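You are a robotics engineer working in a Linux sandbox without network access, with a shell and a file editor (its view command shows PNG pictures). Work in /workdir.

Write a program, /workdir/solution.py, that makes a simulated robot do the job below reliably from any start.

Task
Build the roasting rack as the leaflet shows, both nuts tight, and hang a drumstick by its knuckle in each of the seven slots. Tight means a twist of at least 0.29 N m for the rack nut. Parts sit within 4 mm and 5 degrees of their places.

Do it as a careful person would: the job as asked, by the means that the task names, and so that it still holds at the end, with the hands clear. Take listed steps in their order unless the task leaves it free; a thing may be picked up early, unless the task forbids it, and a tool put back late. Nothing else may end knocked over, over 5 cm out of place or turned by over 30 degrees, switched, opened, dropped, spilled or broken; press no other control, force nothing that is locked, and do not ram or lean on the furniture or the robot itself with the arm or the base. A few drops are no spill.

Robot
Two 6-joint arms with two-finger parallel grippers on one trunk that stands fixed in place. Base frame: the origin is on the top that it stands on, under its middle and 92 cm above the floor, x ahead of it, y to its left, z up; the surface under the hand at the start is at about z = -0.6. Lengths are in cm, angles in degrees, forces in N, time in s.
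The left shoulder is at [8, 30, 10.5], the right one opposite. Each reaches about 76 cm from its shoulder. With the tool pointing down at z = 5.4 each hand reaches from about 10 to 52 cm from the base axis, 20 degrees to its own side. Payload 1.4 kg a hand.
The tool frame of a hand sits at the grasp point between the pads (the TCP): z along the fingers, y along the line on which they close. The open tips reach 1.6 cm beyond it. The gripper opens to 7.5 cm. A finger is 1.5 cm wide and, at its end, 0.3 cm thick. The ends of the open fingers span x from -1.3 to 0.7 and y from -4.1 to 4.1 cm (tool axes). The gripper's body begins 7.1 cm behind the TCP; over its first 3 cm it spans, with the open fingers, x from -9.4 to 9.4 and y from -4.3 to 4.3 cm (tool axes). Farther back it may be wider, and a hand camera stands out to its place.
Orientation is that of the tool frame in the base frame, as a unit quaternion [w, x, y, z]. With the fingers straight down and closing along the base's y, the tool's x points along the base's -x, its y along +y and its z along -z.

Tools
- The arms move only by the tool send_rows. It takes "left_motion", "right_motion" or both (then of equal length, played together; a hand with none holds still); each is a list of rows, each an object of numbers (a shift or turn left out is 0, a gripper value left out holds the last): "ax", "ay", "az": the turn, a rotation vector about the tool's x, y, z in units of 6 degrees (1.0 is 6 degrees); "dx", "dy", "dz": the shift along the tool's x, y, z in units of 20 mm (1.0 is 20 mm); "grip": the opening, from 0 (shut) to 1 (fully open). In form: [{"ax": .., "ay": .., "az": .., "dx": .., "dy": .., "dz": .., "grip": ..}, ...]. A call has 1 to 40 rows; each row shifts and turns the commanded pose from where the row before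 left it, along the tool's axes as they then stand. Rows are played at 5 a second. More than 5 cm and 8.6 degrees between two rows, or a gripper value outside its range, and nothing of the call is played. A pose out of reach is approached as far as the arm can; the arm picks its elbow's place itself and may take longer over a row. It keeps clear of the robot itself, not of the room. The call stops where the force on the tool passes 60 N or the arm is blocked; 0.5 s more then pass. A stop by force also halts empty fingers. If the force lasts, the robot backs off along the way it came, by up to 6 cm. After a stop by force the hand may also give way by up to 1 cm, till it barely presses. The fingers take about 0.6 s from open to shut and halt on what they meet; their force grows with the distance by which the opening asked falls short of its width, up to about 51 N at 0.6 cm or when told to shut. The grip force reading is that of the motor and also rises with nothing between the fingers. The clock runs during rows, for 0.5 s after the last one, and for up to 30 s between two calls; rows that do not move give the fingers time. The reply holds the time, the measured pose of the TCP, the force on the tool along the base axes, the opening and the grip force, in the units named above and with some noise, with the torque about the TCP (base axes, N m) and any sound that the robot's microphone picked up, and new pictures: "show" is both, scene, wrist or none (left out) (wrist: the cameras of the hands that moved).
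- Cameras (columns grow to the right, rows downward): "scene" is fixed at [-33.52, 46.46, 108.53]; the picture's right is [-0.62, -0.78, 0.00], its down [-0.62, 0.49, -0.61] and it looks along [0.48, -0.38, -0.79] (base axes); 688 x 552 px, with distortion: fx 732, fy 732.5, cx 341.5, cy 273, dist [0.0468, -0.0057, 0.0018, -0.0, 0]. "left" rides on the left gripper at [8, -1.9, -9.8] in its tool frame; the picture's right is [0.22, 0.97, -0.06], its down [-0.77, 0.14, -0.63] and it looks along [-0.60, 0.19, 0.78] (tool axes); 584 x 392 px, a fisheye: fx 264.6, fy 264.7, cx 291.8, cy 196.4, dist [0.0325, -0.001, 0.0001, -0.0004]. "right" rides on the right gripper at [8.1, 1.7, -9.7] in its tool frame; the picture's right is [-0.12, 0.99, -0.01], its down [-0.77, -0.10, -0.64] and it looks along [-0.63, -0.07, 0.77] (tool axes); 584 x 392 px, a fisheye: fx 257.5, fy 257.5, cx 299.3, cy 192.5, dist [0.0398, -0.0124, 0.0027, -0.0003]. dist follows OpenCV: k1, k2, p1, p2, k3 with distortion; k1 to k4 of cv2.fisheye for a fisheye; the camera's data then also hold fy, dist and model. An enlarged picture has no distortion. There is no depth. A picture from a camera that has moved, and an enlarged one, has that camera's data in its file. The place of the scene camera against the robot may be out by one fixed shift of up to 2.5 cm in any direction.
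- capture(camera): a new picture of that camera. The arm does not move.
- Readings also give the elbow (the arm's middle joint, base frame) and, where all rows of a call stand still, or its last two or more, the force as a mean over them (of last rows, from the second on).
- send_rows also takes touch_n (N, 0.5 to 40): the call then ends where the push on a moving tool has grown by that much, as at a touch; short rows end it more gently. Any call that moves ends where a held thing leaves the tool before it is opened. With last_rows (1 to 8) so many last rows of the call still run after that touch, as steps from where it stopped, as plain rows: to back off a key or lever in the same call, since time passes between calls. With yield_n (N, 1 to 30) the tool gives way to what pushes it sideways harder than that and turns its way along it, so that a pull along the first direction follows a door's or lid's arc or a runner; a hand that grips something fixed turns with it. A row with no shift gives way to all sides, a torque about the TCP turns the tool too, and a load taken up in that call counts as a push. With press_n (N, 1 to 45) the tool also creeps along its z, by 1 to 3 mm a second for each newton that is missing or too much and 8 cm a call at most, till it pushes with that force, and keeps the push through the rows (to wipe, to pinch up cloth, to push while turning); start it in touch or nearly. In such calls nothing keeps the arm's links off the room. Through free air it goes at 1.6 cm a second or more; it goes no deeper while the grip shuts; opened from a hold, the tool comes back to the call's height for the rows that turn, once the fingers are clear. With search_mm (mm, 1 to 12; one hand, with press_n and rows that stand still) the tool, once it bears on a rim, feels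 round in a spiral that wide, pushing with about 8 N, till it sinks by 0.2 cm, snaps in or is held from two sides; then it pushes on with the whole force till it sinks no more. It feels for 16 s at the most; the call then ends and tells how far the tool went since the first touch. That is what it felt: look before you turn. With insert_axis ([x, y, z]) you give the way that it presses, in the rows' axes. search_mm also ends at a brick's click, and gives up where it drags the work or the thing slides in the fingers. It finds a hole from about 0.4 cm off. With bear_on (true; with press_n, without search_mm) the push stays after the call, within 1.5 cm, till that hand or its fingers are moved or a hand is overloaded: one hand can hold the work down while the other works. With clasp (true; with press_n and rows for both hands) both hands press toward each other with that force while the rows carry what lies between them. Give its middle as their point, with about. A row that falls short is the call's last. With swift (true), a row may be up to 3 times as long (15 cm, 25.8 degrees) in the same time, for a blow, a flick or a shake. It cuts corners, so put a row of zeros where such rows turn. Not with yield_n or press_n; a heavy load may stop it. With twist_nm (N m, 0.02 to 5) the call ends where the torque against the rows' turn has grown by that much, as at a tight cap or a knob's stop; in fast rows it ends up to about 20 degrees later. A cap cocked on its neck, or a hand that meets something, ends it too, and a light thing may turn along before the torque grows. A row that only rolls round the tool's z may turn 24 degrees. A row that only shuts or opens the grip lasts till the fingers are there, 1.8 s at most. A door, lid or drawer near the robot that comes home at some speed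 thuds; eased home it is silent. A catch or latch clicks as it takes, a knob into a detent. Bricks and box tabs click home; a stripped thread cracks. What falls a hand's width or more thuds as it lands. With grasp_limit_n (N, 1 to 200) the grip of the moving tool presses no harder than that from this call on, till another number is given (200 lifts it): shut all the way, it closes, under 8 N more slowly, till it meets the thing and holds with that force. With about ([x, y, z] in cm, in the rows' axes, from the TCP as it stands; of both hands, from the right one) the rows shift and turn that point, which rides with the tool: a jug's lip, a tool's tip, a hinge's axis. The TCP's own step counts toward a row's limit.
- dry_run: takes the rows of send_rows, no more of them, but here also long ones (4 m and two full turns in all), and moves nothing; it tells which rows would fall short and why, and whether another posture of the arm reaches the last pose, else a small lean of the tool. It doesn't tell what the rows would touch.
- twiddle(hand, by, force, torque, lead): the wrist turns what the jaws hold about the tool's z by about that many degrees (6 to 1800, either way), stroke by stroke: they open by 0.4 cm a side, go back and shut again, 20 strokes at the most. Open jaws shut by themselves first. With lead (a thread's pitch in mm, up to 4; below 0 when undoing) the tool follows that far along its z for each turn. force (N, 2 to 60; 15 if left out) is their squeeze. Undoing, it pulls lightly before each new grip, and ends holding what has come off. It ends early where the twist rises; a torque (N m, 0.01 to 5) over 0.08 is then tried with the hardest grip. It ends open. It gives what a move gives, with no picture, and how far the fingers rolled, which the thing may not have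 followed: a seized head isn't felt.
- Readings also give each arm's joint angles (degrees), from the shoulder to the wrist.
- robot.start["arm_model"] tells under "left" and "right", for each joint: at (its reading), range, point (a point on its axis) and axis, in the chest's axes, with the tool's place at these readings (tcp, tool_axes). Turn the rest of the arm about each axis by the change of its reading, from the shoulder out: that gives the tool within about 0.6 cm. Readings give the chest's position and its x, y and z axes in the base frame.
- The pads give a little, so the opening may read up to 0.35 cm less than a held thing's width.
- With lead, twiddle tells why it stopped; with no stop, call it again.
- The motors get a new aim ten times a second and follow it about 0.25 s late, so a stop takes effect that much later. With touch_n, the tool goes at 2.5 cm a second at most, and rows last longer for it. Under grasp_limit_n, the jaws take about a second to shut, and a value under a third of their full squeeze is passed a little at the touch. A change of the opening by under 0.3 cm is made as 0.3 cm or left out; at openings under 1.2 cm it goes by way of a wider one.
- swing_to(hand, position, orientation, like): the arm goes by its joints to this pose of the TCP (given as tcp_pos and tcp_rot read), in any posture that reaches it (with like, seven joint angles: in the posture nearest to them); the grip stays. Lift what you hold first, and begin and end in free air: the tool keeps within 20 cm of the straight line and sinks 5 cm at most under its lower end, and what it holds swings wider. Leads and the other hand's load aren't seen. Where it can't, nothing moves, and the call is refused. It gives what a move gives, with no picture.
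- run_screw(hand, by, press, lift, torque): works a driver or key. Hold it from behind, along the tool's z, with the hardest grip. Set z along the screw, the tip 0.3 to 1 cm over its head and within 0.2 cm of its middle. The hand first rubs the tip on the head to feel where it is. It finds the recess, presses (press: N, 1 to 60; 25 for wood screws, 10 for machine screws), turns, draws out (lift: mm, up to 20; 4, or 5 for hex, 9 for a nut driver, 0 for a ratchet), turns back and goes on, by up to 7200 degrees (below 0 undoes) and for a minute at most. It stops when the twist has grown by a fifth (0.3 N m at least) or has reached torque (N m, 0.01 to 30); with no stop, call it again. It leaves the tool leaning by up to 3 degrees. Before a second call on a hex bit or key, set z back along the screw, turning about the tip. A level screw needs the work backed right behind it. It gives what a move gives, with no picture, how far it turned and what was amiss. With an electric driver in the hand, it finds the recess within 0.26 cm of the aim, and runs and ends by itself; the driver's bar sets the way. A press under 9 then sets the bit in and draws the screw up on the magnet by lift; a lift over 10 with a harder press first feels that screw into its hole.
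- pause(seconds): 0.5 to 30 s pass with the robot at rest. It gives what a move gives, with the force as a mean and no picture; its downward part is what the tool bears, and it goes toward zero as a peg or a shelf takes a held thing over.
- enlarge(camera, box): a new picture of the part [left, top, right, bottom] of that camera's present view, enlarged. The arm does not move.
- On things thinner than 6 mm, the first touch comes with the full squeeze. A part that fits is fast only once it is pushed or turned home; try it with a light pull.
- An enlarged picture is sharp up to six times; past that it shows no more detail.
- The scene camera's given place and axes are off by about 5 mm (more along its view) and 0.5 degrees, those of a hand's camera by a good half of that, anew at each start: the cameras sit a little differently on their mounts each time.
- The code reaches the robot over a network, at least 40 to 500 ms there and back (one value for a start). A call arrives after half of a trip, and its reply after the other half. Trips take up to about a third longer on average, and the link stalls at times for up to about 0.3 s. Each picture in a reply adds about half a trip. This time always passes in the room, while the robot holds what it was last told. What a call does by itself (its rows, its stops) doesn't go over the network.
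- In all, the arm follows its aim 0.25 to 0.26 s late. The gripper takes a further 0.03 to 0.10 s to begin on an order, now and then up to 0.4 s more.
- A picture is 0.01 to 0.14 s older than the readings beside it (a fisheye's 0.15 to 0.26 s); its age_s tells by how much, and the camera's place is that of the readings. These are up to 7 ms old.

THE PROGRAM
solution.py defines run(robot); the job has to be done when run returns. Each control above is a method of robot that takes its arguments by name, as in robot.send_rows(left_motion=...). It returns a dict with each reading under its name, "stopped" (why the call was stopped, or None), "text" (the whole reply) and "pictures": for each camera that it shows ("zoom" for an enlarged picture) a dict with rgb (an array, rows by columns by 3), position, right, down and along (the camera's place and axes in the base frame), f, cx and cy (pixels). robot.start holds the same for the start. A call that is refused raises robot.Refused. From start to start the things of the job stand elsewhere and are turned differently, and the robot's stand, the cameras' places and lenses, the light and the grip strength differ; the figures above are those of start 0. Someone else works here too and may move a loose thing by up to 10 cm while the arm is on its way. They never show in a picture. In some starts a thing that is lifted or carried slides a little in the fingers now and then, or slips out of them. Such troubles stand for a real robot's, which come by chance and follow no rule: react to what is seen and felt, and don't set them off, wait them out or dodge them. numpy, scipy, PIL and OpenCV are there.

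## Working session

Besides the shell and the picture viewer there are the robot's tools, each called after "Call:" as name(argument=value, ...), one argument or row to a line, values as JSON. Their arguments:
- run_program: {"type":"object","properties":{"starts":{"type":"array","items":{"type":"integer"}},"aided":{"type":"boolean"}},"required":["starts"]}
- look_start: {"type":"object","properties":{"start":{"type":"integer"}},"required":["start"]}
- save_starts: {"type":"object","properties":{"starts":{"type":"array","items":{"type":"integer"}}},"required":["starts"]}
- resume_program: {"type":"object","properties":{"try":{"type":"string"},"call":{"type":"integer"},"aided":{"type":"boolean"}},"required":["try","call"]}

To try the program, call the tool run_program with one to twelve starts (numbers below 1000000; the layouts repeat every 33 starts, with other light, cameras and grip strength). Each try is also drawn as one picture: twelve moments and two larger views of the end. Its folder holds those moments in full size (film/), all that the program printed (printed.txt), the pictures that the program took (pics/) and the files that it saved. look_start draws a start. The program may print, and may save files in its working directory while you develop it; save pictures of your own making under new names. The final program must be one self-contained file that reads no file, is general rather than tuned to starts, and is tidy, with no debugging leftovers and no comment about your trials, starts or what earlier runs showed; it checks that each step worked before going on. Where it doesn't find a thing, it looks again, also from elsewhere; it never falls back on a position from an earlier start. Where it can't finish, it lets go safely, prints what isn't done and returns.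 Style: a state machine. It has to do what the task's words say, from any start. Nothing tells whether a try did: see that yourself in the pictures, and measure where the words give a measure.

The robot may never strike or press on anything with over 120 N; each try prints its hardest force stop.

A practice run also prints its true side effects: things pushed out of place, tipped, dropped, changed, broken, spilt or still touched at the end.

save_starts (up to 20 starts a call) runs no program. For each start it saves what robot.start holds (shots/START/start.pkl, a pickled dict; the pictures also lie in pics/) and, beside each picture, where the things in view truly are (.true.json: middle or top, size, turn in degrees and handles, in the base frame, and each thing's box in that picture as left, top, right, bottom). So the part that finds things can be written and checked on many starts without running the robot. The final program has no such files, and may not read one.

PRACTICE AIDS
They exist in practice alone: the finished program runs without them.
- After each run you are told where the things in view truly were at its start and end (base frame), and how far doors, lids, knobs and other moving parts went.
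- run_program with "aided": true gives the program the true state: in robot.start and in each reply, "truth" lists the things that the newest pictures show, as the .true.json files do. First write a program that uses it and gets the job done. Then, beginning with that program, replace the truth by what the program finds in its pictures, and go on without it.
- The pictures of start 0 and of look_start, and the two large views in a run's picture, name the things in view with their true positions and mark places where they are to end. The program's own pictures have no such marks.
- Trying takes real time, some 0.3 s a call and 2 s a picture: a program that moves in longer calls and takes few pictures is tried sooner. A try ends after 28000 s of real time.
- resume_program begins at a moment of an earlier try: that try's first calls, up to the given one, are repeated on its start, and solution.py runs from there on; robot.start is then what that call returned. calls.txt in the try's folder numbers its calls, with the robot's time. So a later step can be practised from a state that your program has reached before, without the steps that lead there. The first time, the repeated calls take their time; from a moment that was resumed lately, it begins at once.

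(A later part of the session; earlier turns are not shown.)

```bash
cd /workdir && cat src/room.py src/plan.py
```

```text
# ----------------------------------------------------------------- the room
BOARD, UNKNOWN_HEIGHT, ELBOW_ROOM, CUPBOARD_FRONT, CUPBOARD_HEIGHT = 0.8, 23, 13, 34, 49
SPACE = np.array([(-30, -95, 0), (80, 75, 60)])
TIP_ALLOWANCE = np.repeat([1.3, 0.9, 0.5], [4, 4, 6])
# Rounded boxes that cover each part: centre, half sizes, rounding.
SOLIDS = {
    "tray": [solid for side in (-1, 1) for solid in (
        ((0, side * (TRAY_HALF[1] - 0.3), TRAY_RIM / 2), (TRAY_HALF[0] - 0.3, 0, TRAY_RIM / 2 - 0.3), 0.3),
        ((side * (TRAY_HALF[0] - 0.3), 0, TRAY_RIM / 2), (0, TRAY_HALF[1] - 0.3, TRAY_RIM / 2 - 0.3), 0.3),
        ((side * SOCKET_X, 0, SOCKET_TOP / 2), (0.75, 0.75, SOCKET_TOP / 2 - 0.3), 0.3))],
    "post": [((0, 0, 7.4), (0, 0, 6.9), 0.7)],
    "rail": [((0, 0, -RAIL_THICKNESS / 2), (*RAIL_HALF - 0.15, 0), 0.15)],
    "nut": [((0, 0, 0.85), (0.4, 0.4, 0), 0.85)],
    "drumstick": [((0, 0, 0.4), (0, 0, 0), 1.1), ((0, 0, -2.5), (0, 0, 1.5), 0.7), ((0, 0, -7.2), (0, 0, 1.3), 1.95)],
}
TWIST_NEEDED, TWIST_AIM = 0.29, 0.4


class Part:
    """A piece of the kit or a drumstick. Its home is where it was last taken from, its seat its place in the rack, if any."""

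    def __init__(self, kind, T, scale):
        self.kind, self.T, self.scale, self.home = kind, T, scale, None
        self.seat, self.failures, self.shifts, self.turns, self.twists = None, 0, 0, 0, []
        self.balls = scale * np.array([
            (*p, r) for c, half, r in SOLIDS[kind]
            for p in c + np.transpose(combinations(*[np.linspace(-h, h, 1 + math.ceil(h)) for h in half]))])

    def tight(self):
        """Whether a nut has taken enough twist; the more strokes have slipped on it, the less reserve is asked."""
        return max(self.twists, default=0) > np.interp(len(self.twists), (1, 7), (TWIST_AIM, TWIST_NEEDED))

    def at(self, *point):
        """The frame at a point of the part, given in nominal sizes."""
        return self.T @ pose(p=np.array(point) * self.scale)

    def points(self):
        return apply(self.T, self.balls[:, :3])

    def shape(self):
        """The name of the outline that shows where the part rests."""
        if self.kind == "post" and self.T[2, 2] > 0.5:
            return "standing post"
        return "knuckle" if self.kind == "drumstick" and self.seat else self.kind

    def corners(self):
        return corners_of(self.shape(), self.T, self.scale)

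    def solids(self):
        return [(self.at(*c), np.array(half) * self.scale, r * self.scale) for c, half, r in SOLIDS[self.kind]]


def distance(solid, points):
    T, half, rounding = solid
    d = abs((points - T[:3, 3]) @ T[:3, :3]) - half
    return norm(np.maximum(d, 0)) + np.minimum(d.max(-1), 0) - rounding


class Room:
    """What the arms have to keep clear of, and ways between it."""

    def __init__(self, arms):
        self.arms, self.parts, self.missing, self.random = arms, [], [], np.random.default_rng(0)
        self.tall, self.worked, self.field = 0, np.array([foot(hand) - X * x for hand in SIDE for x in (0, 30)]), None

    def all(self, kind):
        return [p for p in self.parts if p.kind == kind]

    def loose(self, kind):
        return [p for p in self.all(kind) if p.seat is None]

    def fitted(self, kind):
        return [p for p in self.all(kind) if p.seat is not None]

    def other(self, arm):
        return self.arms[arm is self.arms[0]]

    def whim(self, part, shape=None):
        """Chance terms for the merits of plans, so that a part with which things went wrong is tried in other ways."""
        return self.random.normal(0, 0.12 * min(part.failures, 4), shape)

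    def chart(self, views):
        heights = ndimage.maximum_filter(relief(views, grid(*SPACE, 0.4, 0)), 9)
        self.tall = sample(np.float32(heights + 2 * (heights > 0)), (grid(*SPACE, 1.0, 0) - SPACE[0])[..., :2] / 0.4)

    def fence(self):
        """Map the distance to tall things, to the robot's mast and feet, and to the unknown beyond the parts' area."""
        self.worked = np.vstack([self.worked] + [p.points() for p in self.parts])
        floor, sides = grid(*SPACE, 1.0, 0), spatial.ConvexHull(self.worked[:, :2]).equations
        beyond, x, y = (floor[..., :2] @ sides[:, :2].T + sides[:, 2]).max(-1), floor[..., 0], floor[..., 1]
        mast, feet = np.hypot(x + 3, y), np.hypot(x - foot("left")[0], abs(y) - foot("left")[1])
        heights = np.max([self.tall * (beyond > 1), UNKNOWN_HEIGHT * (beyond > ELBOW_ROOM), 99 * (mast < 6.3), 8 * (mast < 8),
                          15 * (feet < 6), 99 * (y > self.worked[:, 1].max() + ELBOW_ROOM - 2)], 0)
        z = np.arange(SPACE[1, 2])
        free = (z >= heights[..., None]) & ((z < CUPBOARD_HEIGHT) | (x < CUPBOARD_FRONT)[..., None])
        self.field = np.float32(ndimage.distance_transform_edt(free).swapaxes(0, 1))

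    def to_surroundings(self, centres, radii):
        return ndimage.map_coordinates(self.field, np.moveaxis(centres - SPACE[0], -1, 0), order=1, mode="nearest") - radii

    def to_parts(self, centres, radii, skip):
        """The gap, up to 5 cm, between each of these balls and the parts."""
        gaps = np.full(centres.shape[:-1], 5.0)
        for solid in [s for p in self.parts if p not in skip for s in p.solids()]:
            reach = abs(solid[0][:3, :3]) @ solid[1] + solid[2] + 5 + radii[:, None]
            near = np.nonzero((abs(centres - solid[0][:3, 3]) < reach).all(-1))
            gaps[near] = np.minimum(gaps[near], distance(solid, centres[near]) - radii[near[-1]])
        return gaps

    def overlap(self, part, T, skip):
        return -self.to_parts(apply(T, part.balls[:, :3]), part.balls[:, 3], [part, *skip]).min()

    def vacant(self, part, poses, skip=()):
        """Those of these poses in which there is room for a part."""
        centres, radii = np.array([apply(T, part.balls[:, :3]) for T in poses]), part.balls[:, 3]
        return poses[np.minimum(self.to_parts(centres, radii, [part, *skip]), self.to_surroundings(centres, radii)).min(1) > 0.7]

    def gaps(self, arm, q, span=None, skip=(), beside=None):
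        """Gaps by row of joint angles, kind of obstacle and ball of the arm.

        The other arm is at rest, or at all the angles given beside. A missing post or rack may stand anywhere."""
        other, frames, (centres, radii) = self.other(arm), chain(arm.hand, q), arm.balls(q, span)
        others, sizes = other.balls(other.rest[None] if beside is None else beside, FULL_OPENING)
        apart = spatial.distance.cdist(centres.reshape(-1, 3), others.reshape(-1, 3)) - np.tile(sizes, len(others))
        from_upper = (centres - frames[1][:, None, :3, 3]) @ frames[1][:, :3, :3]
        from_upper[..., 2] -= np.clip(from_upper[..., 2], 0, UPPER)
        wrist_out = ((frames[5] - frames[0])[:, :3, 3] * frames[0][:, :3, 0]).sum(1)
        floor = POST_LENGTH + 2 if any(p.kind in ("post", "tray") for p in self.missing) else BOARD
        return np.stack([self.to_parts(centres, radii, [arm.load, *skip]), self.to_surroundings(centres, radii),
                         centres[..., 2] - floor - radii, apart.min(1).reshape(len(q), -1) - radii - 1,
                         np.where(np.arange(len(radii)) < N_HAND_BALLS, norm(from_upper) - radii - 6, wrist_out[:, None] - 2)], 1)

    def clearance(self, arm, q):
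        return self.gaps(arm, q).min((1, 2))

    def comfort(self, arm, stages, span, skip, beside=None, give=0):
        """From 0 (barely) to 1 (easily), or below 0: how well the arm can take each choice of pose in all its stages.

        In a stage with give, the joints may fall short by so many degrees."""
        angles = [arm.angles(poses) for poses in stages]
        comfort = np.minimum((slack(np.array(angles)).T + give).min(1) / 12, 1)
        for q in angles:
            live = comfort > 0
            if live.any():
                gaps = self.gaps(arm, q[live], span, skip, beside).min(1)
                gaps[:, :len(TIP_ALLOWANCE)] += TIP_ALLOWANCE
                comfort[live] = np.minimum(comfort[live], gaps.min(1) / 1.5)
        return comfort

    def roomy(self, arm, poses):
        """Joint angles for those of these poses that lie in free air, and their indices."""
        q = arm.angles(poses)
        k = np.nonzero(slack(q) > 2)[0]
        k = k[self.clearance(arm, q[k]) > 2.5] if len(k) else k
        return q[k], k

    def route(self, arm, goal):
        """Joint angles that lead to the goal through free air; near its ends the way may be as tight as they are."""
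        ends, beside = np.array([arm.aim, goal]), self.other(arm).aim[None]
        room, trees = self.gaps(arm, ends, beside=beside).min(2), ([ends[:1]], [ends[1:]])

        def allowed(q, margin):
            needed = (room - 0.3 + 0.05 * margin * effort(q[:, None], ends)[..., None]).min(1)
            return (self.gaps(arm, q, beside=beside).min(2) > np.minimum(needed, margin)).all(1)

        def free(a, b, margin):
            q = np.linspace(a, b, 3 + int(effort(a, b)))
            return allowed(q[::5], margin).all() and allowed(q, margin).all()

        def shortened(way, margin):
            k = next(k for k in range(len(way) - 1, 0, -1) if k == 1 or free(way[0], way[k], margin))
            return [way[k]] + (shortened(way[k:], margin) if k < len(way) - 1 else [])

        if free(*ends, 2):
            return [goal]
        for spread, margin in ((6, 2), (12, 2), (25, 2), (45, 2), (6, 1), (12, 1), (25, 1), (45, 1)):
            aside = self.random.normal(0, spread, (400, 6)) * (1, 1, 1, 0.5, 0.5, 1)
            aside[:, 3] -= aside[:, 1] + aside[:, 2]
            vias = ends[0] + np.clip(self.random.uniform(-0.3, 1.3, (400, 1)), 0, 1) * (goal - ends[0]) + aside
            vias = np.clip(vias, LOW + 2, HIGH - 2)
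            vias = vias[allowed(vias, margin + 0.5)][:80]
            for via in vias[np.argsort(effort(vias[:, None], ends).sum(1))]:
                ways = []
                for tree in trees:
                    way = min(tree, key=lambda w: effort(w[-1], via))
                    if free(way[-1], via, margin):
                        ways.append(np.vstack([way, via]))
                        tree.append(ways[-1])
                if len(ways) == 2:
                    return shortened(np.vstack([ways[0], ways[1][-2::-1]]), margin)
        raise Trouble("there is no free way")

    def viewpoints(self, arm, target, side, reach):
        """Joint angles from which the camera sees the target from about that side and distance, with their faults."""
        n = 1200
        sides = unit(unit(side) + self.random.normal(0, 0.25, (n, 3)))
        eyes = target + sides * reach * self.random.uniform(0.85, 1.4, (n, 1))
        rays = unit(np.c_[self.random.uniform(-0.3, 0.3, n), self.random.uniform(-0.75, -0.45, n), np.ones(n)])
        aimed = turn(unit(np.cross(sides, rays)), np.degrees(np.arccos(-(rays * sides).sum(1))))
        cameras = pose(turn(sides, self.random.uniform(0, 360, n)) @ aimed, eyes)
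        q, k = self.roomy(arm, cameras @ inv(arm.calibration.camera(arm.hand)))
        faults = norm(eyes[k] - target - unit(side) * reach) + 0.03 * norm(q - arm.aim) + 10 * bool(arm.load)
        return [(fault, arm, angles) for fault, angles in zip(faults, q)]


# ------------------------------------------------------------------- grasps
TIP, PAD_MIDDLE, PAD_HALF = 1.6, -0.15, 0.85
WIDTHS = {"post": POST_WIDTH, "rail": SLOT_PITCH - 2 * SLOT_HALF, "nut": 2 * NUT_RADIUS, "knuckle": 2 * KNUCKLE_RADIUS, "drumstick": 3.9}
SPANS, BRACING_SPAN = {"post": 4.0, "rail": 5.25, "nut": 4.6, "knuckle": 4.2, "drumstick": 5.5}, 1.1
HANGING_PLACE, HANGING_WAY, HANGING_LAG = 1.85, ((3.3, 1.4), (2.1, 1.2), (0, 0.5), (0, 4)), 12

HOPELESS = -5
Plan = collections.namedtuple("Plan", "merit arm part grasp goal")
Turning = collections.namedtuple("Turning", "merit grasp high low brace")


def best(choices):
    return max(choices, key=lambda choice: choice.merit)


def share_out(table, urgency=1):
    """One plan from each row and column of a table, such that their merits add up best."""
    merits = np.multiply([[plan.merit for plan in row] for row in table], urgency)
    return [table[i][j] for i, j in zip(*optimize.linear_sum_assignment(merits, maximize=True))]


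def leaning(yaw, lean, spot, depth):
    """Tool poses that lean from straight down, the camera's side sinking, with the spot so deep between the tips."""
    R = turn(Z, yaw) @ turn(Y, -np.asarray(lean, float)) @ DOWN
    return pose(R, spot - R[..., 0] * PAD_MIDDLE - R[..., 2] * (TIP - np.asarray(depth)[..., None]))


def lean_of(up):
    """The lean at which this direction of the tool points upward."""
    return math.degrees(math.atan2(-up[0], -up[2]))


def plumb(yaw, up):
    """A tool pose with this yaw in which this direction of the tool points upward."""
    tool = leaning(yaw, lean_of(up), np.zeros(3), 0.0)
    return pose(turn(unit(np.cross(tool[:3, 1], Z)), math.degrees(math.asin(up[1])))) @ tool


def tip_depth(height, lean):
    """How deep a spot at this height over a floor can lie between tips that lean so far."""
    return (height - PAD_HALF * abs(np.sin(np.radians(lean)))) / np.cos(np.radians(lean))


def nut_grasps(yaw, lean, scale):
    return leaning(yaw, lean, Z * 1.15 * scale, tip_depth(1.15 * scale - 0.2, lean))


def lowest_tip(tools, span):
    x, y = combinations((PAD_MIDDLE - PAD_HALF, PAD_MIDDLE + PAD_HALF), (-span / 2, span / 2))
    return (tools[..., 2, :2] @ (x, y)).min(-1) + tools[..., 2, 2:] @ (TIP, 1)


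def underside(part, T):
    return (T[..., 2, :3] @ part.balls[:, :3].T - part.balls[:, 3]).min(-1) + T[..., 2, 3]


def footing(part, T):
    """The point of the floor under the middle of a part that rests at T."""
    return np.r_[apply(T, part.balls[:, :3].mean(0))[:2], underside(part, T)]


def spun(part, R, places, step=30):
    """Poses in which a part, tilted like R and turned any way round, rests with its middle on one of these places."""
    poses = pose(turn(Z, range(0, 360, step)) @ R) @ pose(p=-part.balls[:, :3].mean(0))
    return np.concatenate([shifted(poses, place - np.outer(underside(part, poses), Z)) for place in places])


def stopovers(room, part, tray):
    """Free poses in which a part can be set down to be taken anew; a nut that has tipped gets nearer to upright."""
    if part.kind == "rail":
        yaw, x, along = combinations([*range(45, 136, 15), *range(-135, -44, 15)], (-3, 0, 3), (-3, 0, 3))
        across_tray = pose(turn(Z, yaw), np.outer(x, X)) @ pose(p=np.outer(along, X))
        return room.vacant(part, tray.at(0, 0, TRAY_RIM + RAIL_THICKNESS) @ across_tray, [tray])
    places = [footing(part, T) for T in [part.T] + [p.home for p in room.fitted(part.kind)]]
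    if part.kind == "drumstick":
        return room.vacant(part, spun(part, part.T[:3, :3], [*places, *ring(5, 4, places[0])], 45))
    R = turn(Y, 90 * (part.T[2, 2] < -0.5)) if part.kind == "nut" else part.T[:3, :3]
    return room.vacant(part, spun(part, R, [*places, tray.at(0, 0, TRAY_FLOOR)[:3, 3]]))


def across(drumstick, along, side, lean, roll):
    """Tool poses that close across a lying drumstick, so far along it."""
    T, depth = drumstick.T, tip_depth(1.05 * drumstick.scale - abs(roll) / 50, lean)
    spots = apply(T, np.outer(along, drumstick.scale * Z))
    return pose(turn(T[:3, 2], roll), spots) @ leaning(heading(np.outer(side, T[:3, 2])), lean, np.zeros(3), depth)


def grasps(part):
    """Tool poses, in the frame of a resting part, by which it can be carried, and what speaks against each."""
    T, s, floor = part.T, part.scale, underside(part, part.T)
    if part.kind == "post":
        yaw, lean, height = combinations(range(0, 360, 90), (-110, -90, *range(-50, 61, 10), 90, 110), (4, 7.5, 10.5, 12.3))
        picks = T @ leaning(yaw, lean, np.outer(height, Z * s), 1.4)
        against = abs(lean - 10) / 300 + np.clip((abs(lean) - 40) / 25, 0, 0.7) + 99 * ((abs(lean) <= 60) & (height < 10))
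    elif part.kind == "drumstick":
        side, lean, roll = combinations((1, -1), range(-50, 51, 10), range(-24, 25, 8))
        picks, against = across(part, -7.0, side, lean, roll), abs(lean) / 200 + abs(roll) / 100
    elif part.kind == "nut":
        yaw, lean = combinations(range(0, 360, 30), range(-180, 180, 10))
        picks = T @ leaning(yaw, lean, Z * 1.15 * s, 0.9)
        against = abs(picks[:, 2, 1]) + abs(picks[:, 2, 0]) / 4
    else:
        yaw, lean, tab = combinations((90, -90), range(0, 51, 10), (-1, 0, 1))
        spots = np.c_[tab * SLOT_PITCH / 2, np.where(tab, 2.35, -2.35), np.full(len(tab), -RAIL_THICKNESS / 2)]
        picks, raised = T @ leaning(yaw, lean, spots * s, tip_depth(1.1 * s, lean)), T[2, 3] > 1.5
        floor, against = floor * (not raised), 0.1 * abs(tab) + (abs(lean - 25) / 200 if raised else lean / 5)
    return inv(T) @ shifted(picks, np.outer(np.maximum(floor + 0.08 - lowest_tip(picks, WIDTHS[part.kind]), 0), Z)), against


def before(part, picks, share=1.0):
    """Where the hand stands just before it closes in, or this share of the way there."""
    return shifted(picks, share * (-6 * picks[..., :3, 2] if part.kind == "post" else 4.5 * Z))


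def raising(drumstick):
    """The shifts of the knuckle with which a lying drumstick is raised about its thick end, and then lifted."""
    T, radius = drumstick.T, (8.4 + KNUCKLE_MIDDLE) * drumstick.scale
    arc = np.linspace(min(math.asin(max(T[2, 2], 0)), 1.0), 1.05, 11)
    rises = radius * (np.outer(np.cos(arc), unit(T[:3, 2] * (1, 1, 0))) + np.outer(np.sin(arc), Z))
    return np.vstack([rises, rises[-1] + np.outer(np.arange(1, 6), Z * drumstick.scale)]) - rises[0]


def merit_of(comfort):
    """A grasp with little room counts as much worse, and one with none as hopeless."""
    return comfort - 3 * np.maximum(0.25 - comfort, 0) - 9 * (comfort <= 0)


def pick_comfort(room, arm, part, picks, by, then=()):
    stages = [before(part, picks, share) for share in (0, 1, 0.33, 0.67)] + [shifted(picks, shift) for shift in then]
    return room.comfort(arm, stages, SPANS[by] * part.scale, [part], give=np.repeat((0, 35), (4, len(then))))


def plan_carry(room, arm, part, goals, rise, worth=0.0):
    """The grasp and the goal that suit best for setting a part down from so far above."""
    if arm.load:
        holds, against, comfort = inv(arm.hold)[None], np.zeros(1), np.ones(1)
    else:
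        holds, against = grasps(part)
        holds, against = holds[against < 9], against[against < 9]
        comfort = pick_comfort(room, arm, part, part.T @ holds, part.kind)
    comfort = np.repeat(comfort[:, None], len(goals), 1)
    live = np.nonzero(comfort > 0)
    ends = goals[live[1]] @ holds[live[0]]
    comfort[live] = np.minimum(comfort[live], room.comfort(arm, [ends, shifted(ends, rise * Z)], WIDTHS[part.kind] + 1, [part]))
    merit = merit_of(comfort) + worth - (against + room.whim(part, len(holds)))[:, None]
    k, goal = np.unravel_index(merit.argmax(), merit.shape)
    return Plan(merit.max(), arm, part, holds[k], goals[goal])


def stroke(room, arm, seat, grasp, skip):
    """The widest range of turns about a nut's axis, highest first, that the arm can make with this grasp."""
    yaws, run, longest = np.arange(0, -720, -10), [], []
    poses = seat @ pose(turn(Z, yaws[:36])) @ grasp
    comfort = room.comfort(arm, [shifted(poses, Z * rise) for rise in (0.3, 1.0)], SPANS["nut"], skip)
    for yaw, free in zip(yaws, np.tile(comfort > 0.15, 2)):
        run = run + [yaw] if free else []
        longest = max(longest, run, key=len)
    return (longest[0], longest[-1]) if longest else (0, 0)


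def bracing(room, helper, rail, x, beside):
    """A pose, in the rail's frame, in which a hand bears on the rail away from the nut at x and from the arm beside it."""
    along, yaw, lean = combinations(-np.sign(x) * SLOT_PITCH * np.array([0.25, 0.75, 1.25]), range(0, 360, 30), range(-20, 61, 10))
    braces = leaning(yaw, lean, np.outer(along, X * rail.scale), tip_depth(0, lean))
    comfort = room.comfort(helper, [shifted(rail.T @ braces, Z * rise) for rise in (0.5, 3)], BRACING_SPAN, [], beside)
    merit = merit_of(np.minimum(comfort, 0.6)) + abs(along) / 40 - abs(lean - 10) / 200
    return braces[merit.argmax()] if merit.max() > -0.2 else None


def turning(room, arm, rail, x, lean):
    """How an arm can turn a nut at this end of the rail with this lean, if possible while the other hand braces the rack."""
    seat, grasp, ways = rail.at(x, 0, 0), nut_grasps(0, lean, rail.scale), []
    top, bottom = stroke(room, arm, seat, grasp, [nut for nut in room.all("nut") if nut.seat == x])
    for high, low in {(top, bottom), (top, max(top - 110, bottom)), (min(bottom + 110, top), bottom)}:
        poses = seat @ pose(turn(Z, np.linspace(high, low, 6)), 0.5 * Z) @ grasp
        brace = bracing(room, room.other(arm), rail, x, arm.angles(poses)) if high - low > 40 else None
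        merit = merit_of(min((high - low - 40) / 100, 0.5)) + min(high - low, 170) / 250 - abs(lean - 15) / 100
        ways.append(Turning(merit + 0.5 * (brace is not None), grasp, high, low, brace))
    return best(ways)


def plan_nut(room, arm, nut, ways):
    """How an arm would take a nut; the goal is the way in which it would turn it."""
    def plan(way):
        if arm.load or nut.seat:
            return Plan(way.merit + room.whim(nut), arm, nut, None, way)
        turns = pose(turn(Z, np.arange(0, 360, 15))) @ way.grasp
        comfort = pick_comfort(room, arm, nut, nut.T @ turns, "nut") if nut.T[2, 2] > 0.5 else np.full(len(turns), 10 * nut.T[2, 2] - 10)
        comfort += 0.1 * np.maximum(np.minimum(np.roll(comfort, 2), np.roll(comfort, -2)), 0)
        return Plan(way.merit + merit_of(min(comfort.max(), 0.6)) + room.whim(nut), arm, nut, turns[comfort.argmax()], way)

    return best(map(plan, ways))


def knuckle_spot(rail, slot, out, up):
    """Where a knuckle's middle is, so far out of its slot and above the rail."""
    return rail.at(slot[0], slot[1] * (HANGING_PLACE + out), KNUCKLE_MIDDLE + up)[:3, 3]


def hanging_ways(room, arm, rail, slot, skip=()):
    """Yaws and leans with which the hand can bring a knuckle into a slot, and the merit of each."""
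    yaw, lean = combinations(np.arange(0, 360, 15), range(-20, 46, 5))
    poses = [leaning(yaw + heading(rail.T[:3, 1]), lean, knuckle_spot(rail, slot, *step), 0.8) for step in HANGING_WAY]
    merit = merit_of(np.minimum(room.comfort(arm, poses, 3.4, skip), 0.6)) - 0.2 * abs(np.sin(np.radians(yaw)))
    return yaw + heading(rail.T[:3, 1]), lean, merit - abs(lean - 12) / 200


def knuckle_picks(room, arm, part):
    """Tool poses that take a lying drumstick, the leans at which it will then hang straight, and the merit of each."""
    side, lean, roll = combinations((1, -1), range(-30, 41, 10), (0, -8, 8))
    picks = across(part, KNUCKLE_MIDDLE, side, lean, roll)
    comfort = pick_comfort(room, arm, part, picks, "knuckle", raising(part)[6::3])
    merit = merit_of(np.minimum(comfort, 0.6)) - abs(lean) / 200 - abs(roll) / 25
    return picks, lean + side * HANGING_LAG, merit + room.whim(part, len(merit))


def plan_drumstick(room, part, slots, ways):
    """For each slot, the best plan to hang this drumstick there; the hanging ways are given by arm and slot."""
    def plan(arm, slot):
        (poses, straight, here), (_, leans, there) = picks[arm], ways[arm, slot]
        merit = here + (there - abs(straight[:, None] - leans) / 80).max(1)
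        return Plan(merit.max(), arm, part, inv(part.T) @ poses[merit.argmax()], slot)

    picks = {arm: knuckle_picks(room, arm, part) for arm in room.arms}
    return [best(plan(arm, slot) for arm in room.arms) for slot in slots]
```

```bash
cd /workdir && cat src/fit.py src/find.py
```

```text
# ------------------------------------------------------------------- shapes
# Nominal sizes; all parts share one scale, which is measured. Origins: the middle of the tray's, a post's and a
# nut's bottom, of the rail's top, and of the underside of a drumstick's knuckle. In the finished rack z is up.
TRAY_HALF, TRAY_FLOOR, TRAY_RIM = np.array([14.6, 7.0]), 0.4, 2.0
SOCKET_X, SOCKET_TOP, SOCKET_FLOOR = 12.1, 3.0, 0.4
POST_WIDTH, POST_SHOULDER, POST_LENGTH = 1.2, 13.5, 15.1
RAIL_HALF, RAIL_THICKNESS, SLOT_PITCH, SLOT_HALF, SLOT_END = np.array([13.5, 3.0]), 0.3, 5.8, 0.8, 0.9
NUT_RADIUS, NUT_HEIGHT = 1.3, 1.7
KNUCKLE_RADIUS, KNUCKLE_MIDDLE = 1.12, 0.62
DRUMSTICK_PROFILE = ((-10.4, 0), (-10.28, 0.55), (-9.8, 1.3), (-8.88, 1.8), (-7.5, 1.96), (-5.9, 1.78), (-4.1, 1.28),
                     (-2.55, 0.78), (-1.4, 0.6), (-0.7, 0.58), (0, 0.68), (0.2, 1.08), (0.6, 1.13), (1.05, 1.03),
                     (1.22, 0.7), (1.27, 0))
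SLOTS = [(SLOT_PITCH * (k - 1.5), -1) for k in range(4)] + [(SLOT_PITCH * (k - 1), 1) for k in range(3)]
# How a part's colour differs from what lies beside it, where that is known.
ANY, BRIGHTER, REDDER = (0, 0, 0), (1, 0, 0), (0, 0.4, 0.25)


def edges(a, b, first, second, sharp, cue):
    """Rows of short edge pieces: both ends, the faces' normals right and left, whether it is a crease, its cue."""
    a, b, first, second = np.broadcast_arrays(a, b, first, second)
    rows = []
    for p, q, m, n in zip(a, b, first, second):
        cuts = np.linspace(p, q, 1 + math.ceil(norm(q - p) / 0.7))
        rows += [np.r_[u, v, m, n, sharp, cue] for u, v in zip(cuts, cuts[1:])]
    return np.reshape(rows, (-1, 16))


def ring(radius, sides, centre):
    return turn(Z, (np.arange(sides) + 0.5) * 360 / sides) @ X * radius + centre


def rim(corners, cue=ANY):
    """Edges round a level face that lies to the left of the corners' way."""
    return edges(corners, np.roll(corners, -1, 0), Z, Z, 1, cue)


def lathe(profile, sides, creases=(), cue=ANY):
    """Edges of a turned body, from heights and radii that run from its bottom to its top."""
    rings = [ring(r, sides, Z * z) for z, r in profile]
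    faces = [unit(np.cross(np.roll(a + b, -1, 0) - a - b, b - a)) for a, b in zip(rings, rings[1:])]
    along = [edges(a, b, n, np.roll(n, 1, 0), sides == 4, cue) for a, b, n in zip(rings, rings[1:], faces) if abs(n[0, 2]) < 0.95]
    around = [edges(rings[k], np.roll(rings[k], -1, 0), faces[k - 1], faces[k], k in creases, cue) for k in range(1, len(faces))]
    return np.vstack(along + around)


def rail_corners():
    corners = []
    for side in (-1, 1):
        notches = [(x + dx * SLOT_HALF, y) for x, s in SLOTS if s == side
                   for dx, y in ((-1, RAIL_HALF[1]), (-1, SLOT_END), (1, SLOT_END), (1, RAIL_HALF[1]))]
        corners += [(-side * x, side * y, 0) for x, y in [RAIL_HALF * (-1, 1), *notches, RAIL_HALF]]
    return np.array(corners)


DIAGONAL = math.sqrt(0.5)
STUD_PROFILE = ((POST_SHOULDER + RAIL_THICKNESS, 0.3), (POST_LENGTH - 0.15, 0.3), (POST_LENGTH, 0.2), (POST_LENGTH, 0))
BAR = lathe([(z, r * POST_WIDTH * DIAGONAL) for z, r in ((0, 0), (0, 1), (POST_SHOULDER, 1), (POST_SHOULDER, 0))], 4, (1, 2))
SOCKET = np.vstack([rim(ring(width * DIAGONAL, 4, Z * SOCKET_TOP)[::way], BRIGHTER) for width, way in ((2.1, 1), (1.3, -1))])
KNOB = lathe(((0, 0), (0, 0.76), (0.5, 1.26), (NUT_HEIGHT - 0.15, 1.26), (NUT_HEIGHT, 1.16), (NUT_HEIGHT, 0)), 20, (2, 4))
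MEAT = np.array([row for row in lathe(DRUMSTICK_PROFILE[:9], 12) if row[2] != row[5]])
OUTLINES = {
    "tray": np.vstack([SOCKET + np.r_[[x, 0, 0] * 2, np.zeros(10)] for x in (-SOCKET_X, SOCKET_X)]),
    "post": np.vstack([np.repeat(BAR, np.where(BAR[:, 2] == BAR[:, 5], 4, 1), 0), lathe(STUD_PROFILE, 12, (2,))]),
    "rail": np.vstack([rim(rail_corners())] + [rim(ring(0.43, 10, X * x)[::-1]) for x in (-SOCKET_X, SOCKET_X)]),
    "nut": KNOB[(KNOB[:, 2] > 0) | (KNOB[:, 5] == 0)],
    "drumstick": np.vstack([lathe(DRUMSTICK_PROFILE[:9], 24, cue=REDDER), lathe(DRUMSTICK_PROFILE[8:], 16)]),
}
OUTLINES["knuckle"] = np.repeat(lathe(DRUMSTICK_PROFILE[10:], 16), 2, 0)
OUTLINES["stud"] = np.repeat(lathe(STUD_PROFILE, 12, (2,)), 2, 0)
OUTLINES["standing post"] = OUTLINES["post"][OUTLINES["post"][:, 2] > SOCKET_TOP]
OUTLINES["frame"] = np.vstack([OUTLINES["tray"]] + [OUTLINES["standing post"] + np.r_[[x, 0, SOCKET_FLOOR] * 2, np.zeros(10)]
                                                    for x in (-SOCKET_X, SOCKET_X)])


def corners_of(shape, T, scale):
    return apply(T, OUTLINES[shape][:, :3] * scale)


def facing_edges(outline, scale, eye):
    """The pieces of an outline that show from a point: their ends, in the part's frame like the point, and their cues."""
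    ends = outline[:, :6].reshape(-1, 2, 3) * scale
    sight = eye - ends.mean(1)
    first, second = (sight * outline[:, 6:9]).sum(1) > 0, (sight * outline[:, 9:12]).sum(1) > 0
    keep = (first != second) | (first & (outline[:, 12] > 0))
    keep &= norm(np.cross(unit(sight), unit(ends[:, 1] - ends[:, 0]))) > 0.3
    return np.where(second[:, None, None], ends, ends[:, ::-1])[keep], outline[keep, 13:]


def visible_edges(outline, T, scale, view):
    ends, cues = facing_edges(outline, scale, apply(inv(T), view.eye))
    shown = view.shows(apply(T, ends)).all(1)
    return ends[shown], cues[shown]


def edge_strength(slopes, along, cue):
    """From 0 to 1: how clearly these colour slopes make an edge that runs in the given direction."""
    u, v = along[..., :1], along[..., 1:]
    across, lengthwise = slopes[..., :3] * v - slopes[..., 3:] * u, slopes[..., :3] * u + slopes[..., 3:] * v
    contrast = np.maximum(np.where(cue.any(-1), (across * cue).sum(-1) - abs((lengthwise * cue).sum(-1)),
                                   norm(across) - 1.5 * norm(lengthwise)), 0)
    return contrast / (contrast + 0.06)


class Fit:
    """A part's pose, found by laying its outline on the edges in some views.

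    The spread says how far it may lie from the guess: three shifts and three turns in the given frame.
    The support is the share of the outline that lies on an edge."""

    def __init__(self, outline, views, guess, scale, frame, spread, scale_spread=0.0):
        self.outline, self.views, self.guess, self.frame = outline, views, guess, frame
        self.first_scale, self.spread = scale, np.maximum(np.r_[spread, scale_spread], 1e-5)
        self.T, self.scale, self.support, self.merit, self.pieces = guess, scale, 0.0, -1.0, 0
        for start in self.candidates():
            self.refine(start)

    def placed(self, x):
        return self.frame @ pose(turn(x[..., 3:6]), x[..., :3]) @ inv(self.frame) @ self.guess

    def candidates(self):
        """The guess, and the best few of many poses around it."""
        x = np.random.default_rng(0).uniform(-2, 2, (1500, 7)) * self.spread * (1, 1, 1, 1, 1, 1, 0)
        poses, score = self.placed(x), np.zeros(len(x))
        levers = norm(np.cross(apply(inv(self.frame) @ self.guess, self.outline[:, :3])[:, None], np.eye(3))).mean(0)
        reach = self.spread[:6] * np.r_[1, 1, 1, np.radians(levers)]
        coarse = float(np.clip(np.sort(reach)[-3:].mean() / 3, 0.04, 0.25))
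        for view in self.views:
            ends, cue = visible_edges(self.outline, self.guess, self.scale, view)
            if len(ends):
                every = 1 + len(ends) // 80
                uv = view.project(np.einsum("mij,nkj->mnki", poses[:, :3, :3], ends[::every]) + poses[:, None, None, :3, 3])
                slopes = view.slopes(uv.mean(2), coarse * np.median(view.magnification(apply(self.guess, ends))))
                score += edge_strength(slopes, unit(uv[:, :, 1] - uv[:, :, 0]), cue[::every]).sum(1) * every
        chosen = [np.zeros(7)]
        for k in np.argsort(-score)[:60]:
            if len(chosen) < 5 and min(norm((x[k] - c)[:6] / self.spread[:6] * reach) for c in chosen) > 2 * coarse:
                chosen.append(x[k])
        return chosen

    def matches(self, view, x, reach):
        """For each visible piece: how far off the nearest edge is, how clear it is, and how the piece moves with x."""
        T, scale = self.placed(x), self.first_scale * (1 + x[6])
        ends, cue = visible_edges(self.outline, T, scale, view)
        middle, uv = ends.mean(1), view.project(apply(T, ends))
        size, along = view.magnification(apply(T, middle)), unit(uv[:, 1] - uv[:, 0])
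        if not len(ends):
            return np.zeros(0), np.zeros(0), np.zeros(0), np.zeros((0, 9))
        across, grain = along[:, ::-1] * (1, -1), 0.02 + 0.7 / size
        offsets = np.linspace(-1, 1, 21) * (reach + 2 * grain)[:, None]
        spots = uv[:, :1] + (uv[:, 1:] - uv[:, :1]) * np.linspace(0.15, 0.85, 4)[:, None]
        spots = spots[:, None] + (offsets * size[:, None])[..., None, None] * across[:, None, None]
        strength = edge_strength(view.slopes(spots, np.median(size) * (reach / 10 + 0.01)).mean(2), along[:, None], cue[:, None])
        peaks = strength[:, 1:-1] * (strength[:, 1:-1] >= np.maximum(strength[:, :-2], strength[:, 2:]))
        n, k = np.arange(len(ends)), 1 + (peaks * np.exp(-np.linspace(-0.9, 0.9, 19) ** 2)).argmax(1)
        before, top, after = strength[n, k - 1], strength[n, k], strength[n, k + 1]
        between = np.clip(0.5 * (before - after) / np.minimum(before + after - 2 * top, -1e-9), -0.5, 0.5)
        nudges = np.diag([1e-3] * 3 + [1e-2] * 3 + [1e-4])
        moved = [view.project(apply(P, middle * (1 + d[6]))) for P, d in zip(self.placed(x + nudges), nudges)]
        J = ((moved - view.project(apply(T, middle))) * across).sum(-1).T / np.diag(nudges) / size[:, None]
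        return offsets[n, k] + between * (offsets[:, 1] - offsets[:, 0]), peaks[n, k - 1], grain, np.c_[J, across]

    def refine(self, start):
        """Draw the outline onto the edges, each view being allowed a small shift; keep the result if it is the best."""
        apart = any(norm(v.eye - self.views[0].eye) > 0.1 for v in self.views)
        spread = np.r_[self.spread, np.repeat([v.doubt if apart else 1e-4 for v in self.views], 2)]
        x = np.r_[start, np.zeros(2 * len(self.views))]
        for reach in (0.35, 0.25, 0.15, 0.08, 0.04, 0.02):
            H, g, agreement = np.diag(spread ** -2.0), -x / spread ** 2, []
            for k, view in enumerate(self.views):
                own = np.r_[:7, 7 + 2 * k, 8 + 2 * k]
                off, clarity, grain, J = self.matches(view, x[:7], reach + norm(x[own[7:]]))
                off = off - J[:, 7:] @ x[own[7:]]
                agreement.append(clarity / (1 + (off / (1.5 * grain + reach / 2)) ** 2) ** 2)
                weighted = J.T * agreement[-1] / (1.5 * grain) ** 2
                H[np.ix_(own, own)] += weighted @ J
                g[own] += weighted @ off
            x += np.linalg.solve(H, g)
        agreement = np.concatenate(agreement)
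        merit = (agreement.sum() - 0.1 * ((x / spread) ** 2).sum()) / (len(agreement) + 5)
        if merit > self.merit and len(agreement):
            self.T, self.scale, self.merit = self.placed(x[:7]), self.first_scale * (1 + x[6]), merit
            self.support, self.pieces = float((agreement > 0.2).mean()), len(agreement)


def refit(outline, views, guess, scale, frame, spread, wider=4):
    """A fit near the guess or, where that is clearly better, so many times farther from it."""
    near = Fit(outline, views, guess, scale, frame, spread)
    if near.support > 0.85:
        return near
    far = Fit(outline, views, guess, scale, frame, np.multiply(spread, wider))
    far = Fit(outline, views, far.T, scale, frame, spread)
    return far if far.support > near.support + 0.1 else near


# ---------------------------------------------------------------- searching
CELL, COUNTER = 0.2, ((2, -75), (62, 55))
# The ways in which a part may rest, and how far it may be from them.
RESTS = {
    "rail": [(pose(p=Z * z), (0.2, 0.2, 0.4, 1, 1, 1)) for z in (2.2, 0.8)],
    "post": [(pose(p=Z * 0.5), (0.2, 0.2, 0.3, 0.1, 0.1, 23)), (pose(turn(Y, 90), (-7, 0, 1.1)), (0.4, 0.4, 0.5, 3, 3, 2))],
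    "nut": [(pose(p=Z * 0.5), (0.2, 0.2, 0.3, 0, 0, 0)), (pose(turn(Y, 90), (-0.9, 0, 1.7)), (0.2, 0.2, 0.3, 0, 0, 8))],
    "drumstick": [(pose(turn(Y, 95), (4.5, 0, 1.9)), (0.3, 0.3, 0.4, 3, 3, 3))],
}


def trust(view, points):
    """How much a view counts at these points: the more, the nearer and the steeper it sees them."""
    shown = cv2.erode(view.shows(points).astype(np.uint8), np.ones((5, 5)))
    return np.float32(shown * view.eye[2] ** 4 / norm(points - view.eye) ** 6)


def peaks(score, count, apart):
    """Rows and columns of the highest summits that lie so many cm apart."""
    r, c = np.nonzero((score == ndimage.maximum_filter(score, int(2 * apart / CELL))) & (score > 0.1))
    return np.c_[r, c][np.argsort(-score[r, c])[:count]]


def level_matches(views, outline, rest, scale, count):
    """Poses in which an outline, as seen from above, lies best on the edges that the views agree on."""
    ends, cues = facing_edges(outline, scale, apply(inv(rest), 300 * Z))
    ends, cues = apply(rest, ends[::1 + len(ends) // 70]), cues[::1 + len(ends) // 70]
    points, slopes, weights = grid(*COUNTER, CELL, np.median(ends[..., 2])), 0, 1e-6
    for view in views:
        image, weight = blur(sample(view.colours(), view.project(points)), 0.8), trust(view, points)[..., None]
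        slopes += weight * np.dstack([cv2.Sobel(image, cv2.CV_32F, *d, scale=0.3) for d in ((1, 0), (0, 1))])
        weights += weight
    slopes, strengths, pad, (rows, cols) = slopes / weights, {}, int(16 / CELL), points.shape[:2]
    best, best_yaw = np.zeros((2, rows, cols), np.float32)
    for yaw in np.arange(0, 360, 20 / norm(ends[..., :2]).max()):
        turned, score = ends @ turn(Z, yaw).T, np.zeros_like(best)
        ways = np.round(heading(turned[:, 0] - turned[:, 1]) / 15) % 24
        for (c, r, _), way, cue in zip(np.round(turned.mean(1) / CELL).astype(int) + pad, ways, cues):
            if (way, *cue) not in strengths:
                strengths[(way, *cue)] = np.pad(edge_strength(slopes, turn(Z, 15 * way)[:2, 0], cue), pad).astype(np.float32)
            score += strengths[(way, *cue)][r:r + rows, c:c + cols]
        best_yaw[score > best] = yaw
        best = np.maximum(best, score)
    return [pose(turn(Z, best_yaw[r, c]), points[r, c] * (1, 1, 0)) @ rest for r, c in peaks(best / len(ends), count, 2.2)]


def upright_matches(views, rest, count):
    """Poses at which the views agree on the two sides of a thin upright bar."""
    floor, scores = grid(*COUNTER, CELL, 0), []
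    for z in (4, 7, 10, 12.5):
        points, score, weights = floor + Z * z, 0, 0.3
        for view in views:
            shown = view.shows(points)
            p = points[shown]
            sight = unit(p - view.eye)
            along = unit(view.project(p + Z) - view.project(p))
            sides = [edge_strength(view.slopes(view.project(p + d * unit(np.cross(sight, Z))), 2), along, np.zeros(3)) for d in (-0.7, 0.7)]
            weight, both = np.zeros((2, *shown.shape))
            weight[shown], both[shown] = np.minimum(3 * norm(sight[:, :2]), 1) * (25 / norm(p - view.eye)) ** 2, np.minimum(*sides)
            score, weights = score + weight * both, weights + weight
        scores.append(score / weights)
    return [shifted(rest, floor[r, c]) for r, c in peaks(np.prod(scores, 0) ** (1 / len(scores)), count, 2.2)]


def best_views(views, points, count=5):
    """The views that show these points whole and largest."""
    return sorted(views, key=lambda v: -v.shows(points).mean() ** 2 * v.f / norm(points.mean(0) - v.eye))[:count]


def confirm(views, shape, guess, scale, spread, scale_spread=0.0):
    points = corners_of(shape, guess, scale)
    return Fit(OUTLINES[shape], best_views(views, points), guess, scale, pose(p=points.mean(0)), spread, scale_spread)


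def find_tray(views):
    """Fits of the tray to pairs of sockets; their distance gives the scale of all parts."""
    sockets = [T[:3, 3] for T in level_matches(views, SOCKET, pose(), 1.0, 6)]
    return [confirm(views, "tray", pose(turn(Z, heading(a - b)), (a + b) / 2), norm(a - b) / (2 * SOCKET_X), (0.1, 0.1, 0, 0, 0, 0.5), 0.01)
            for a in sockets for b in sockets if a[1] < b[1] and abs(norm(a - b) / (2 * SOCKET_X) - 1) < 0.14]


def find(views, kind, scale, count, fallen=False):
    """Fits of a kind of part at the places where it seems to be; one that may have fallen can rest in more ways."""
    fits = []
    for rest, spread in RESTS[kind] if fallen else RESTS[kind][:1]:
        if kind == "post" and rest[2, 2] > 0.5:
            shape, guesses = "standing post", upright_matches(views, rest, count)
        else:
            shape, guesses = kind, level_matches(views, OUTLINES[kind], rest, scale, count)
        fits += [confirm(views, shape, guess, scale, spread) for guess in guesses]
    return fits


def swung(view, pivot, scale):
    """The pose, about its knuckle between the pads, in which a drumstick's meat covers most of what is redder than bone."""
    swing, tilt = combinations(range(-80, 121, 4), range(-24, 25, 3))
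    poses = pivot @ pose(turn(Y, swing) @ turn(X, 180 + tilt)) @ pose(p=-KNUCKLE_MIDDLE * scale * Z)
    points, normals = (v @ poses[:, :3, :3].swapaxes(1, 2) for v in ((MEAT[:, :3] + MEAT[:, 3:6]) * scale / 2, MEAT[:, 6:9]))
    points += poses[:, None, :3, 3]
    areas = np.maximum((normals * (view.eye - points)).sum(-1), 0) * norm(MEAT[:, 3:5]) / norm(view.eye - points) ** 3
    areas *= view.without([apply(pivot, np.vstack([ring(1.0, 8, Z * z) for z in (-0.5, 0.5)]))]).shows(points)
    meat, bone = (sample(view.colours() @ np.float32(REDDER), view.project(p)) for p in (points, apply(pivot, ring(0.4, 9, 0))))
    return poses[(areas * np.clip((meat - np.median(bone) - 0.13) / 0.06, -1, 1)).sum(1).argmax()]


def relief(views, floor):
    """Heights of the tall things on a raster: at each cell the level at which the views' patterns agree best."""
    levels, greys, scores = np.arange(29.0), [blur(v.tones().mean(-1), 1.2) for v in views], []
    for z in levels:
        points, total, squares, count = floor + Z * z, 0, 0, 0
        for view, grey in zip(views, greys):
            seen = np.float32((trust(view, points) > 0) & (norm(points - view.eye) < 3.2 * (view.eye[2] - z)))
            image = sample(grey, view.project(points))
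            detail = image - blur(image, 2)
            detail *= seen / np.sqrt(blur(detail ** 2, 2.5) + 0.02 ** 2)
            total, squares, count = total + detail, squares + detail ** 2, count + seen
        scores.append(blur((total ** 2 - squares) / (count * (count - 1) + 4), 2))
    heights = levels[np.argmax(scores, 0)] * (np.max(scores, 0) > 0.35)
    patches = ndimage.label(heights > 6)[0]
    return heights * (patches > 0) * (np.bincount(patches.ravel())[patches] > 25)
```

```bash
cd /workdir && cat src/rec.py src/dv.py; cat lg.sh jq.py off.py ed.py b.sh; ls runs | tail -12
```

```text
import pickle as _pk, time as _tm
np.set_printoptions(precision=2, suppress=True, linewidth=200)
class Rec:
    def __init__(s, robot):
        s.r = robot; s.start = robot.start; s.Refused = robot.Refused; s.log = [('start', {}, s.strip(robot.start))]
    def strip(s, r):
        o = dict(r); o['pictures'] = {c: {k: v for k, v in p.items() if k != 'rgb'} for c, p in (r.get('pictures') or {}).items()}
        return o
    def __getattr__(s, n):
        def f(**k):
            t = _tm.time(); r = getattr(s.r, n)(**k); o = s.strip(r); o['wall'] = _tm.time() - t
            s.log.append((n, k, o))
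            for w in ('thud', 'crack', 'click', 'heard', 'sound'):
                if w in r['text']: i = r['text'].index(w); P('SOUND', r['text'][max(i - 40, 0):i + 60].replace('\n', ' | ')); break
            return r
        return f
    def save(s):
        _pk.dump(s.log, open('log.pkl', 'wb'))

import os as _os, traceback as _tb, sys as _sys, glob as _glob, json as _json
_out=open('out.txt','w'); _rob=None; _t0=_tm.time()
def P(*a): print('[%d]'%(len(_rob.log)-1),*['%.2f'%x if isinstance(x,float) else x for x in a],file=_out,flush=True)
_nfit=[0]; CAP=7000
def show(s,guess):
    _nfit[0]+=1; D=inv(s.frame)@s.T@inv(guess)@s.frame; views=s.views
    P('  fit%d'%_nfit[0],[n for n,o in OUTLINES.items() if o is s.outline][0],s.T[:3,3],'d',D[:3,3],turn_of(D),'sup',s.support,float(s.merit),s.pieces,''.join('L' if v.doubt<.1 else '-' for v in views))
    ims=[]
    for v in views[-3:]:
        im=v.rgb[...,::-1].copy()
        for e in visible_edges(s.outline,s.T,s.scale,v)[0]:
            cv2.polylines(im,[np.clip(v.project(apply(s.T,np.array([e[0]*.75+e[1]*.25,e[0]*.25+e[1]*.75])))*16,-1e6,1e6).astype(np.int32).reshape(-1,1,2)],False,(0,255,0),1,cv2.LINE_AA,4)
        ims.append(cv2.resize(im,(584,584)))
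    if ims: cv2.imwrite('fit%03d.jpg'%_nfit[0],np.hstack(ims))
_refit=refit
def refit(o,v,guess,*a):
    f=_refit(o,v,guess,*a); show(f,guess); return f
def dump(o):
    if isinstance(o,Rec): return 'robot'
    if isinstance(o,type) and globals().get(o.__name__) is o: return 'class '+o.__name__
    if isinstance(o,Exception): return 'trouble'
    if o is _rob.Refused: return 'class Trouble'
def checkpoint(name,J):
    V=J.__dict__.pop('views',None)
    if V: _pk.dump((J.calibration.__dict__,[v.__getstate__() for v in V],[]),open('cal.pkl','wb'))
    if name in('choose','rise','recover'): return
    P('time',_rob.log[-1][2].get('clock'),int(_tm.time()-_t0))
    p=_pk.Pickler(open('ck_%d.pkl'%(len(_rob.log)-1+OFFSET),'wb')); p.persistent_id=dump; p.dump(J); _rob.save()
    if name==STOP or _tm.time()-_t0>CAP or len(J.troubles)>9: print('CUT'); raise KeyboardInterrupt
def restore(f):
    u=_pk.Unpickler(open(f,'rb')); u.persistent_load=lambda i:_rob if i=='robot' else Trouble() if i=='trouble' else globals()[i[6:]]; return u.load()
View.__getstate__=lambda s:dict(s.__dict__,cache={})
def run(robot):
    global _rob
    _rob=robot=Rec(robot)
    try:
        if RESUME:
            J=restore('/workdir/runs/%s/ck_%d.pkl'%(RESUME,OFFSET)); st=J.state; Job.rise=lambda s:(HOOK(s) or st)
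        else: J=Job(robot)
        J.run()
    except KeyboardInterrupt: pass
    except Exception: P(_tb.format_exc()); print('EXC')
    finally: robot.save()
def HOOK(J): pass
#!/bin/bash
# lg.sh run from to [pattern to drop]
awk -v a=$2 -v b=$3 '{n=substr($1,2)+0; if(n>=a&&n<=b)print}' /workdir/runs/$1/out.txt | grep -v -E "${4:-cand|STATE choose| time }" | sed -e 's/  */ /g' -e 's/\[ /[/g' -e 's/ \]/]/g' -e 's/ sag .*//' | cut -c1-170
# jq.py run from to : commanded vs read joint angles per call
import sys,pickle
exec(open('/workdir/src/kin.py').read())
np.set_printoptions(precision=2,suppress=True,linewidth=220)
def table(run):
    L=pickle.load(open(f'/workdir/runs/{run}/log.pkl','rb')); C={h:read_pose(L[0][2],h) for h in SIDE}; out=[]
    for i,(n,k,r) in enumerate(L):
        if n=='swing_to': C[k['hand']]=read_pose({k['hand']+'_tcp_pos':k['position'],k['hand']+'_tcp_rot':k['orientation']},k['hand'])
        if n=='send_rows':
            h='left' if 'left_motion' in k else 'right'; rows=k[h+'_motion']
            for w in rows: C[h]=C[h]@pose(turn(np.array([w['ax'],w['ay'],w['az']])*6),np.array([w['dx'],w['dy'],w['dz']])*2)
            out.append((i,h,len(rows),inverse(h,C[h]),inverse(h,read_pose(r,h)),r,rows[0].get('grip')))
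    return out
if __name__=='__main__':
    for i,h,n,c,q,r,g in table(sys.argv[1]):
        if int(sys.argv[2])<=i<=int(sys.argv[3]):
            f=lambda v,d=1:' '.join('%.*f'%(d,x) for x in v)
            print(i,h[0],n,'q',f(q),'| c-q',f(c-q),'| p',f(r[h+'_tcp_pos']),'| F',f(r[h+'_wrist_force'],0),'tz %.2f'%r[h+'_ft_torque'][2],'op %.2f'%r[h+'_opening'],'' if g is None else 'G%.1f'%(g*7.5),r['stopped'] or '')
# offline replay helper: R=Run('022_start0',ck); R.view(call) ; code namespace g
import os,pickle,glob,numpy as np,cv2
from PIL import Image
from mont import mont
import __main__
np.set_printoptions(precision=2,suppress=True,linewidth=200)
g=__main__.__dict__
exec(''.join(open('/workdir/src/%s.py'%x).read() for x in 'kin cam fit find arm room plan job'.split()),g)
g['P']=lambda *a:print(*['%.2f'%x if isinstance(x,float) else x for x in a])
class Run:
    def __init__(s,name,ck=None,offset=0):
        s.d=d='/workdir/runs/'+name; s.L=L=pickle.load(open(d+'/log.pkl','rb'))
        fs=sorted(glob.glob(d+'/pics/*_zoom.png'),key=lambda f:int(os.path.basename(f).split('_')[0]))
        s.calls=[i for i,(n,k,r) in enumerate(L) if i and 'zoom' in r['pictures']]
        s.files=dict(zip(s.calls,fs[:len(s.calls)] if not offset else fs[len(fs)-len(s.calls):]))
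        s.cks=sorted(int(f.split('_')[-1][:-4]) for f in glob.glob(d+'/ck_*.pkl'))
        if ck is not None: s.load(ck)
    def load(s,ck):
        ck=max([c for c in s.cks if c<=ck] or [s.cks[0]])
        u=pickle.Unpickler(open(s.d+'/ck_%d.pkl'%ck,'rb')); u.persistent_load=lambda i:None if i=='robot' else g['Trouble']() if i=='trouble' else g[i[6:]]
        s.J=u.load(); return s.J
    def view(s,c,play=None):
        n,k,r=s.L[c]; p=dict(r['pictures']['zoom'],rgb=np.array(Image.open(s.files[c]).convert('RGB'))); h=k['camera']
        op=[x[2][h+'_opening'] for x in s.L[:c] if h+'_opening' in x[2]][-1]
        C=s.J.calibration; v=C.view(p,h,op)
        if play is None and s.L[c-1][0]=='enlarge' and s.L[c-1][1]['camera']==h:
            w=s.view(c-1); C.place(v,w.play); v.doubt=w.doubt
        else: C.locate(v)
        return v
def over(v,outline,T,s,im=None,c=(0,255,0)):
    im=v.rgb.copy() if im is None else im
    for e in g['visible_edges'](g['OUTLINES'][outline] if isinstance(outline,str) else outline,T,s,v)[0]:
        cv2.polylines(im,[np.clip(v.project(g['apply'](T,np.array([e[0]*.75+e[1]*.25,e[0]*.25+e[1]*.75])))*16,-1e6,1e6).astype(np.int32).reshape(-1,1,2)],False,c,1,cv2.LINE_AA,4)
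    return im
def sub(f,a,b):
    f='/workdir/src/'+f+'.py'; s=open(f).read(); assert s.count(a)==1,(f,s.count(a),a); open(f,'w').write(s.replace(a,b))
def between(f,a,b,new):
    """replace from the start of a up to the start of b"""
    f='/workdir/src/'+f+'.py'; s=open(f).read(); assert s.count(a)==1,(f,s.count(a),a); i=s.index(a); j=s.index(b,i+1) if b else len(s); open(f,'w').write(s[:i]+new+s[j:])
#!/bin/bash
# b.sh [resume_run call [stop_state [hookfile]]]
cd /workdir; (for f in kin cam fit find arm room plan job rec dv $4; do cat src/$f.py; done; echo "RESUME,OFFSET,STOP='$1',${2:-0},'$3'") > solution.py; python -c "import ast;ast.parse(open('/workdir/solution.py').read())"; python -m pyflakes solution.py 2>/dev/null | head
025_start58
025_start65
026_start33
026_start41
026_start42
026_start45
026_start48
026_start49
026_start56
026_start57
026_start58
026_start65
```

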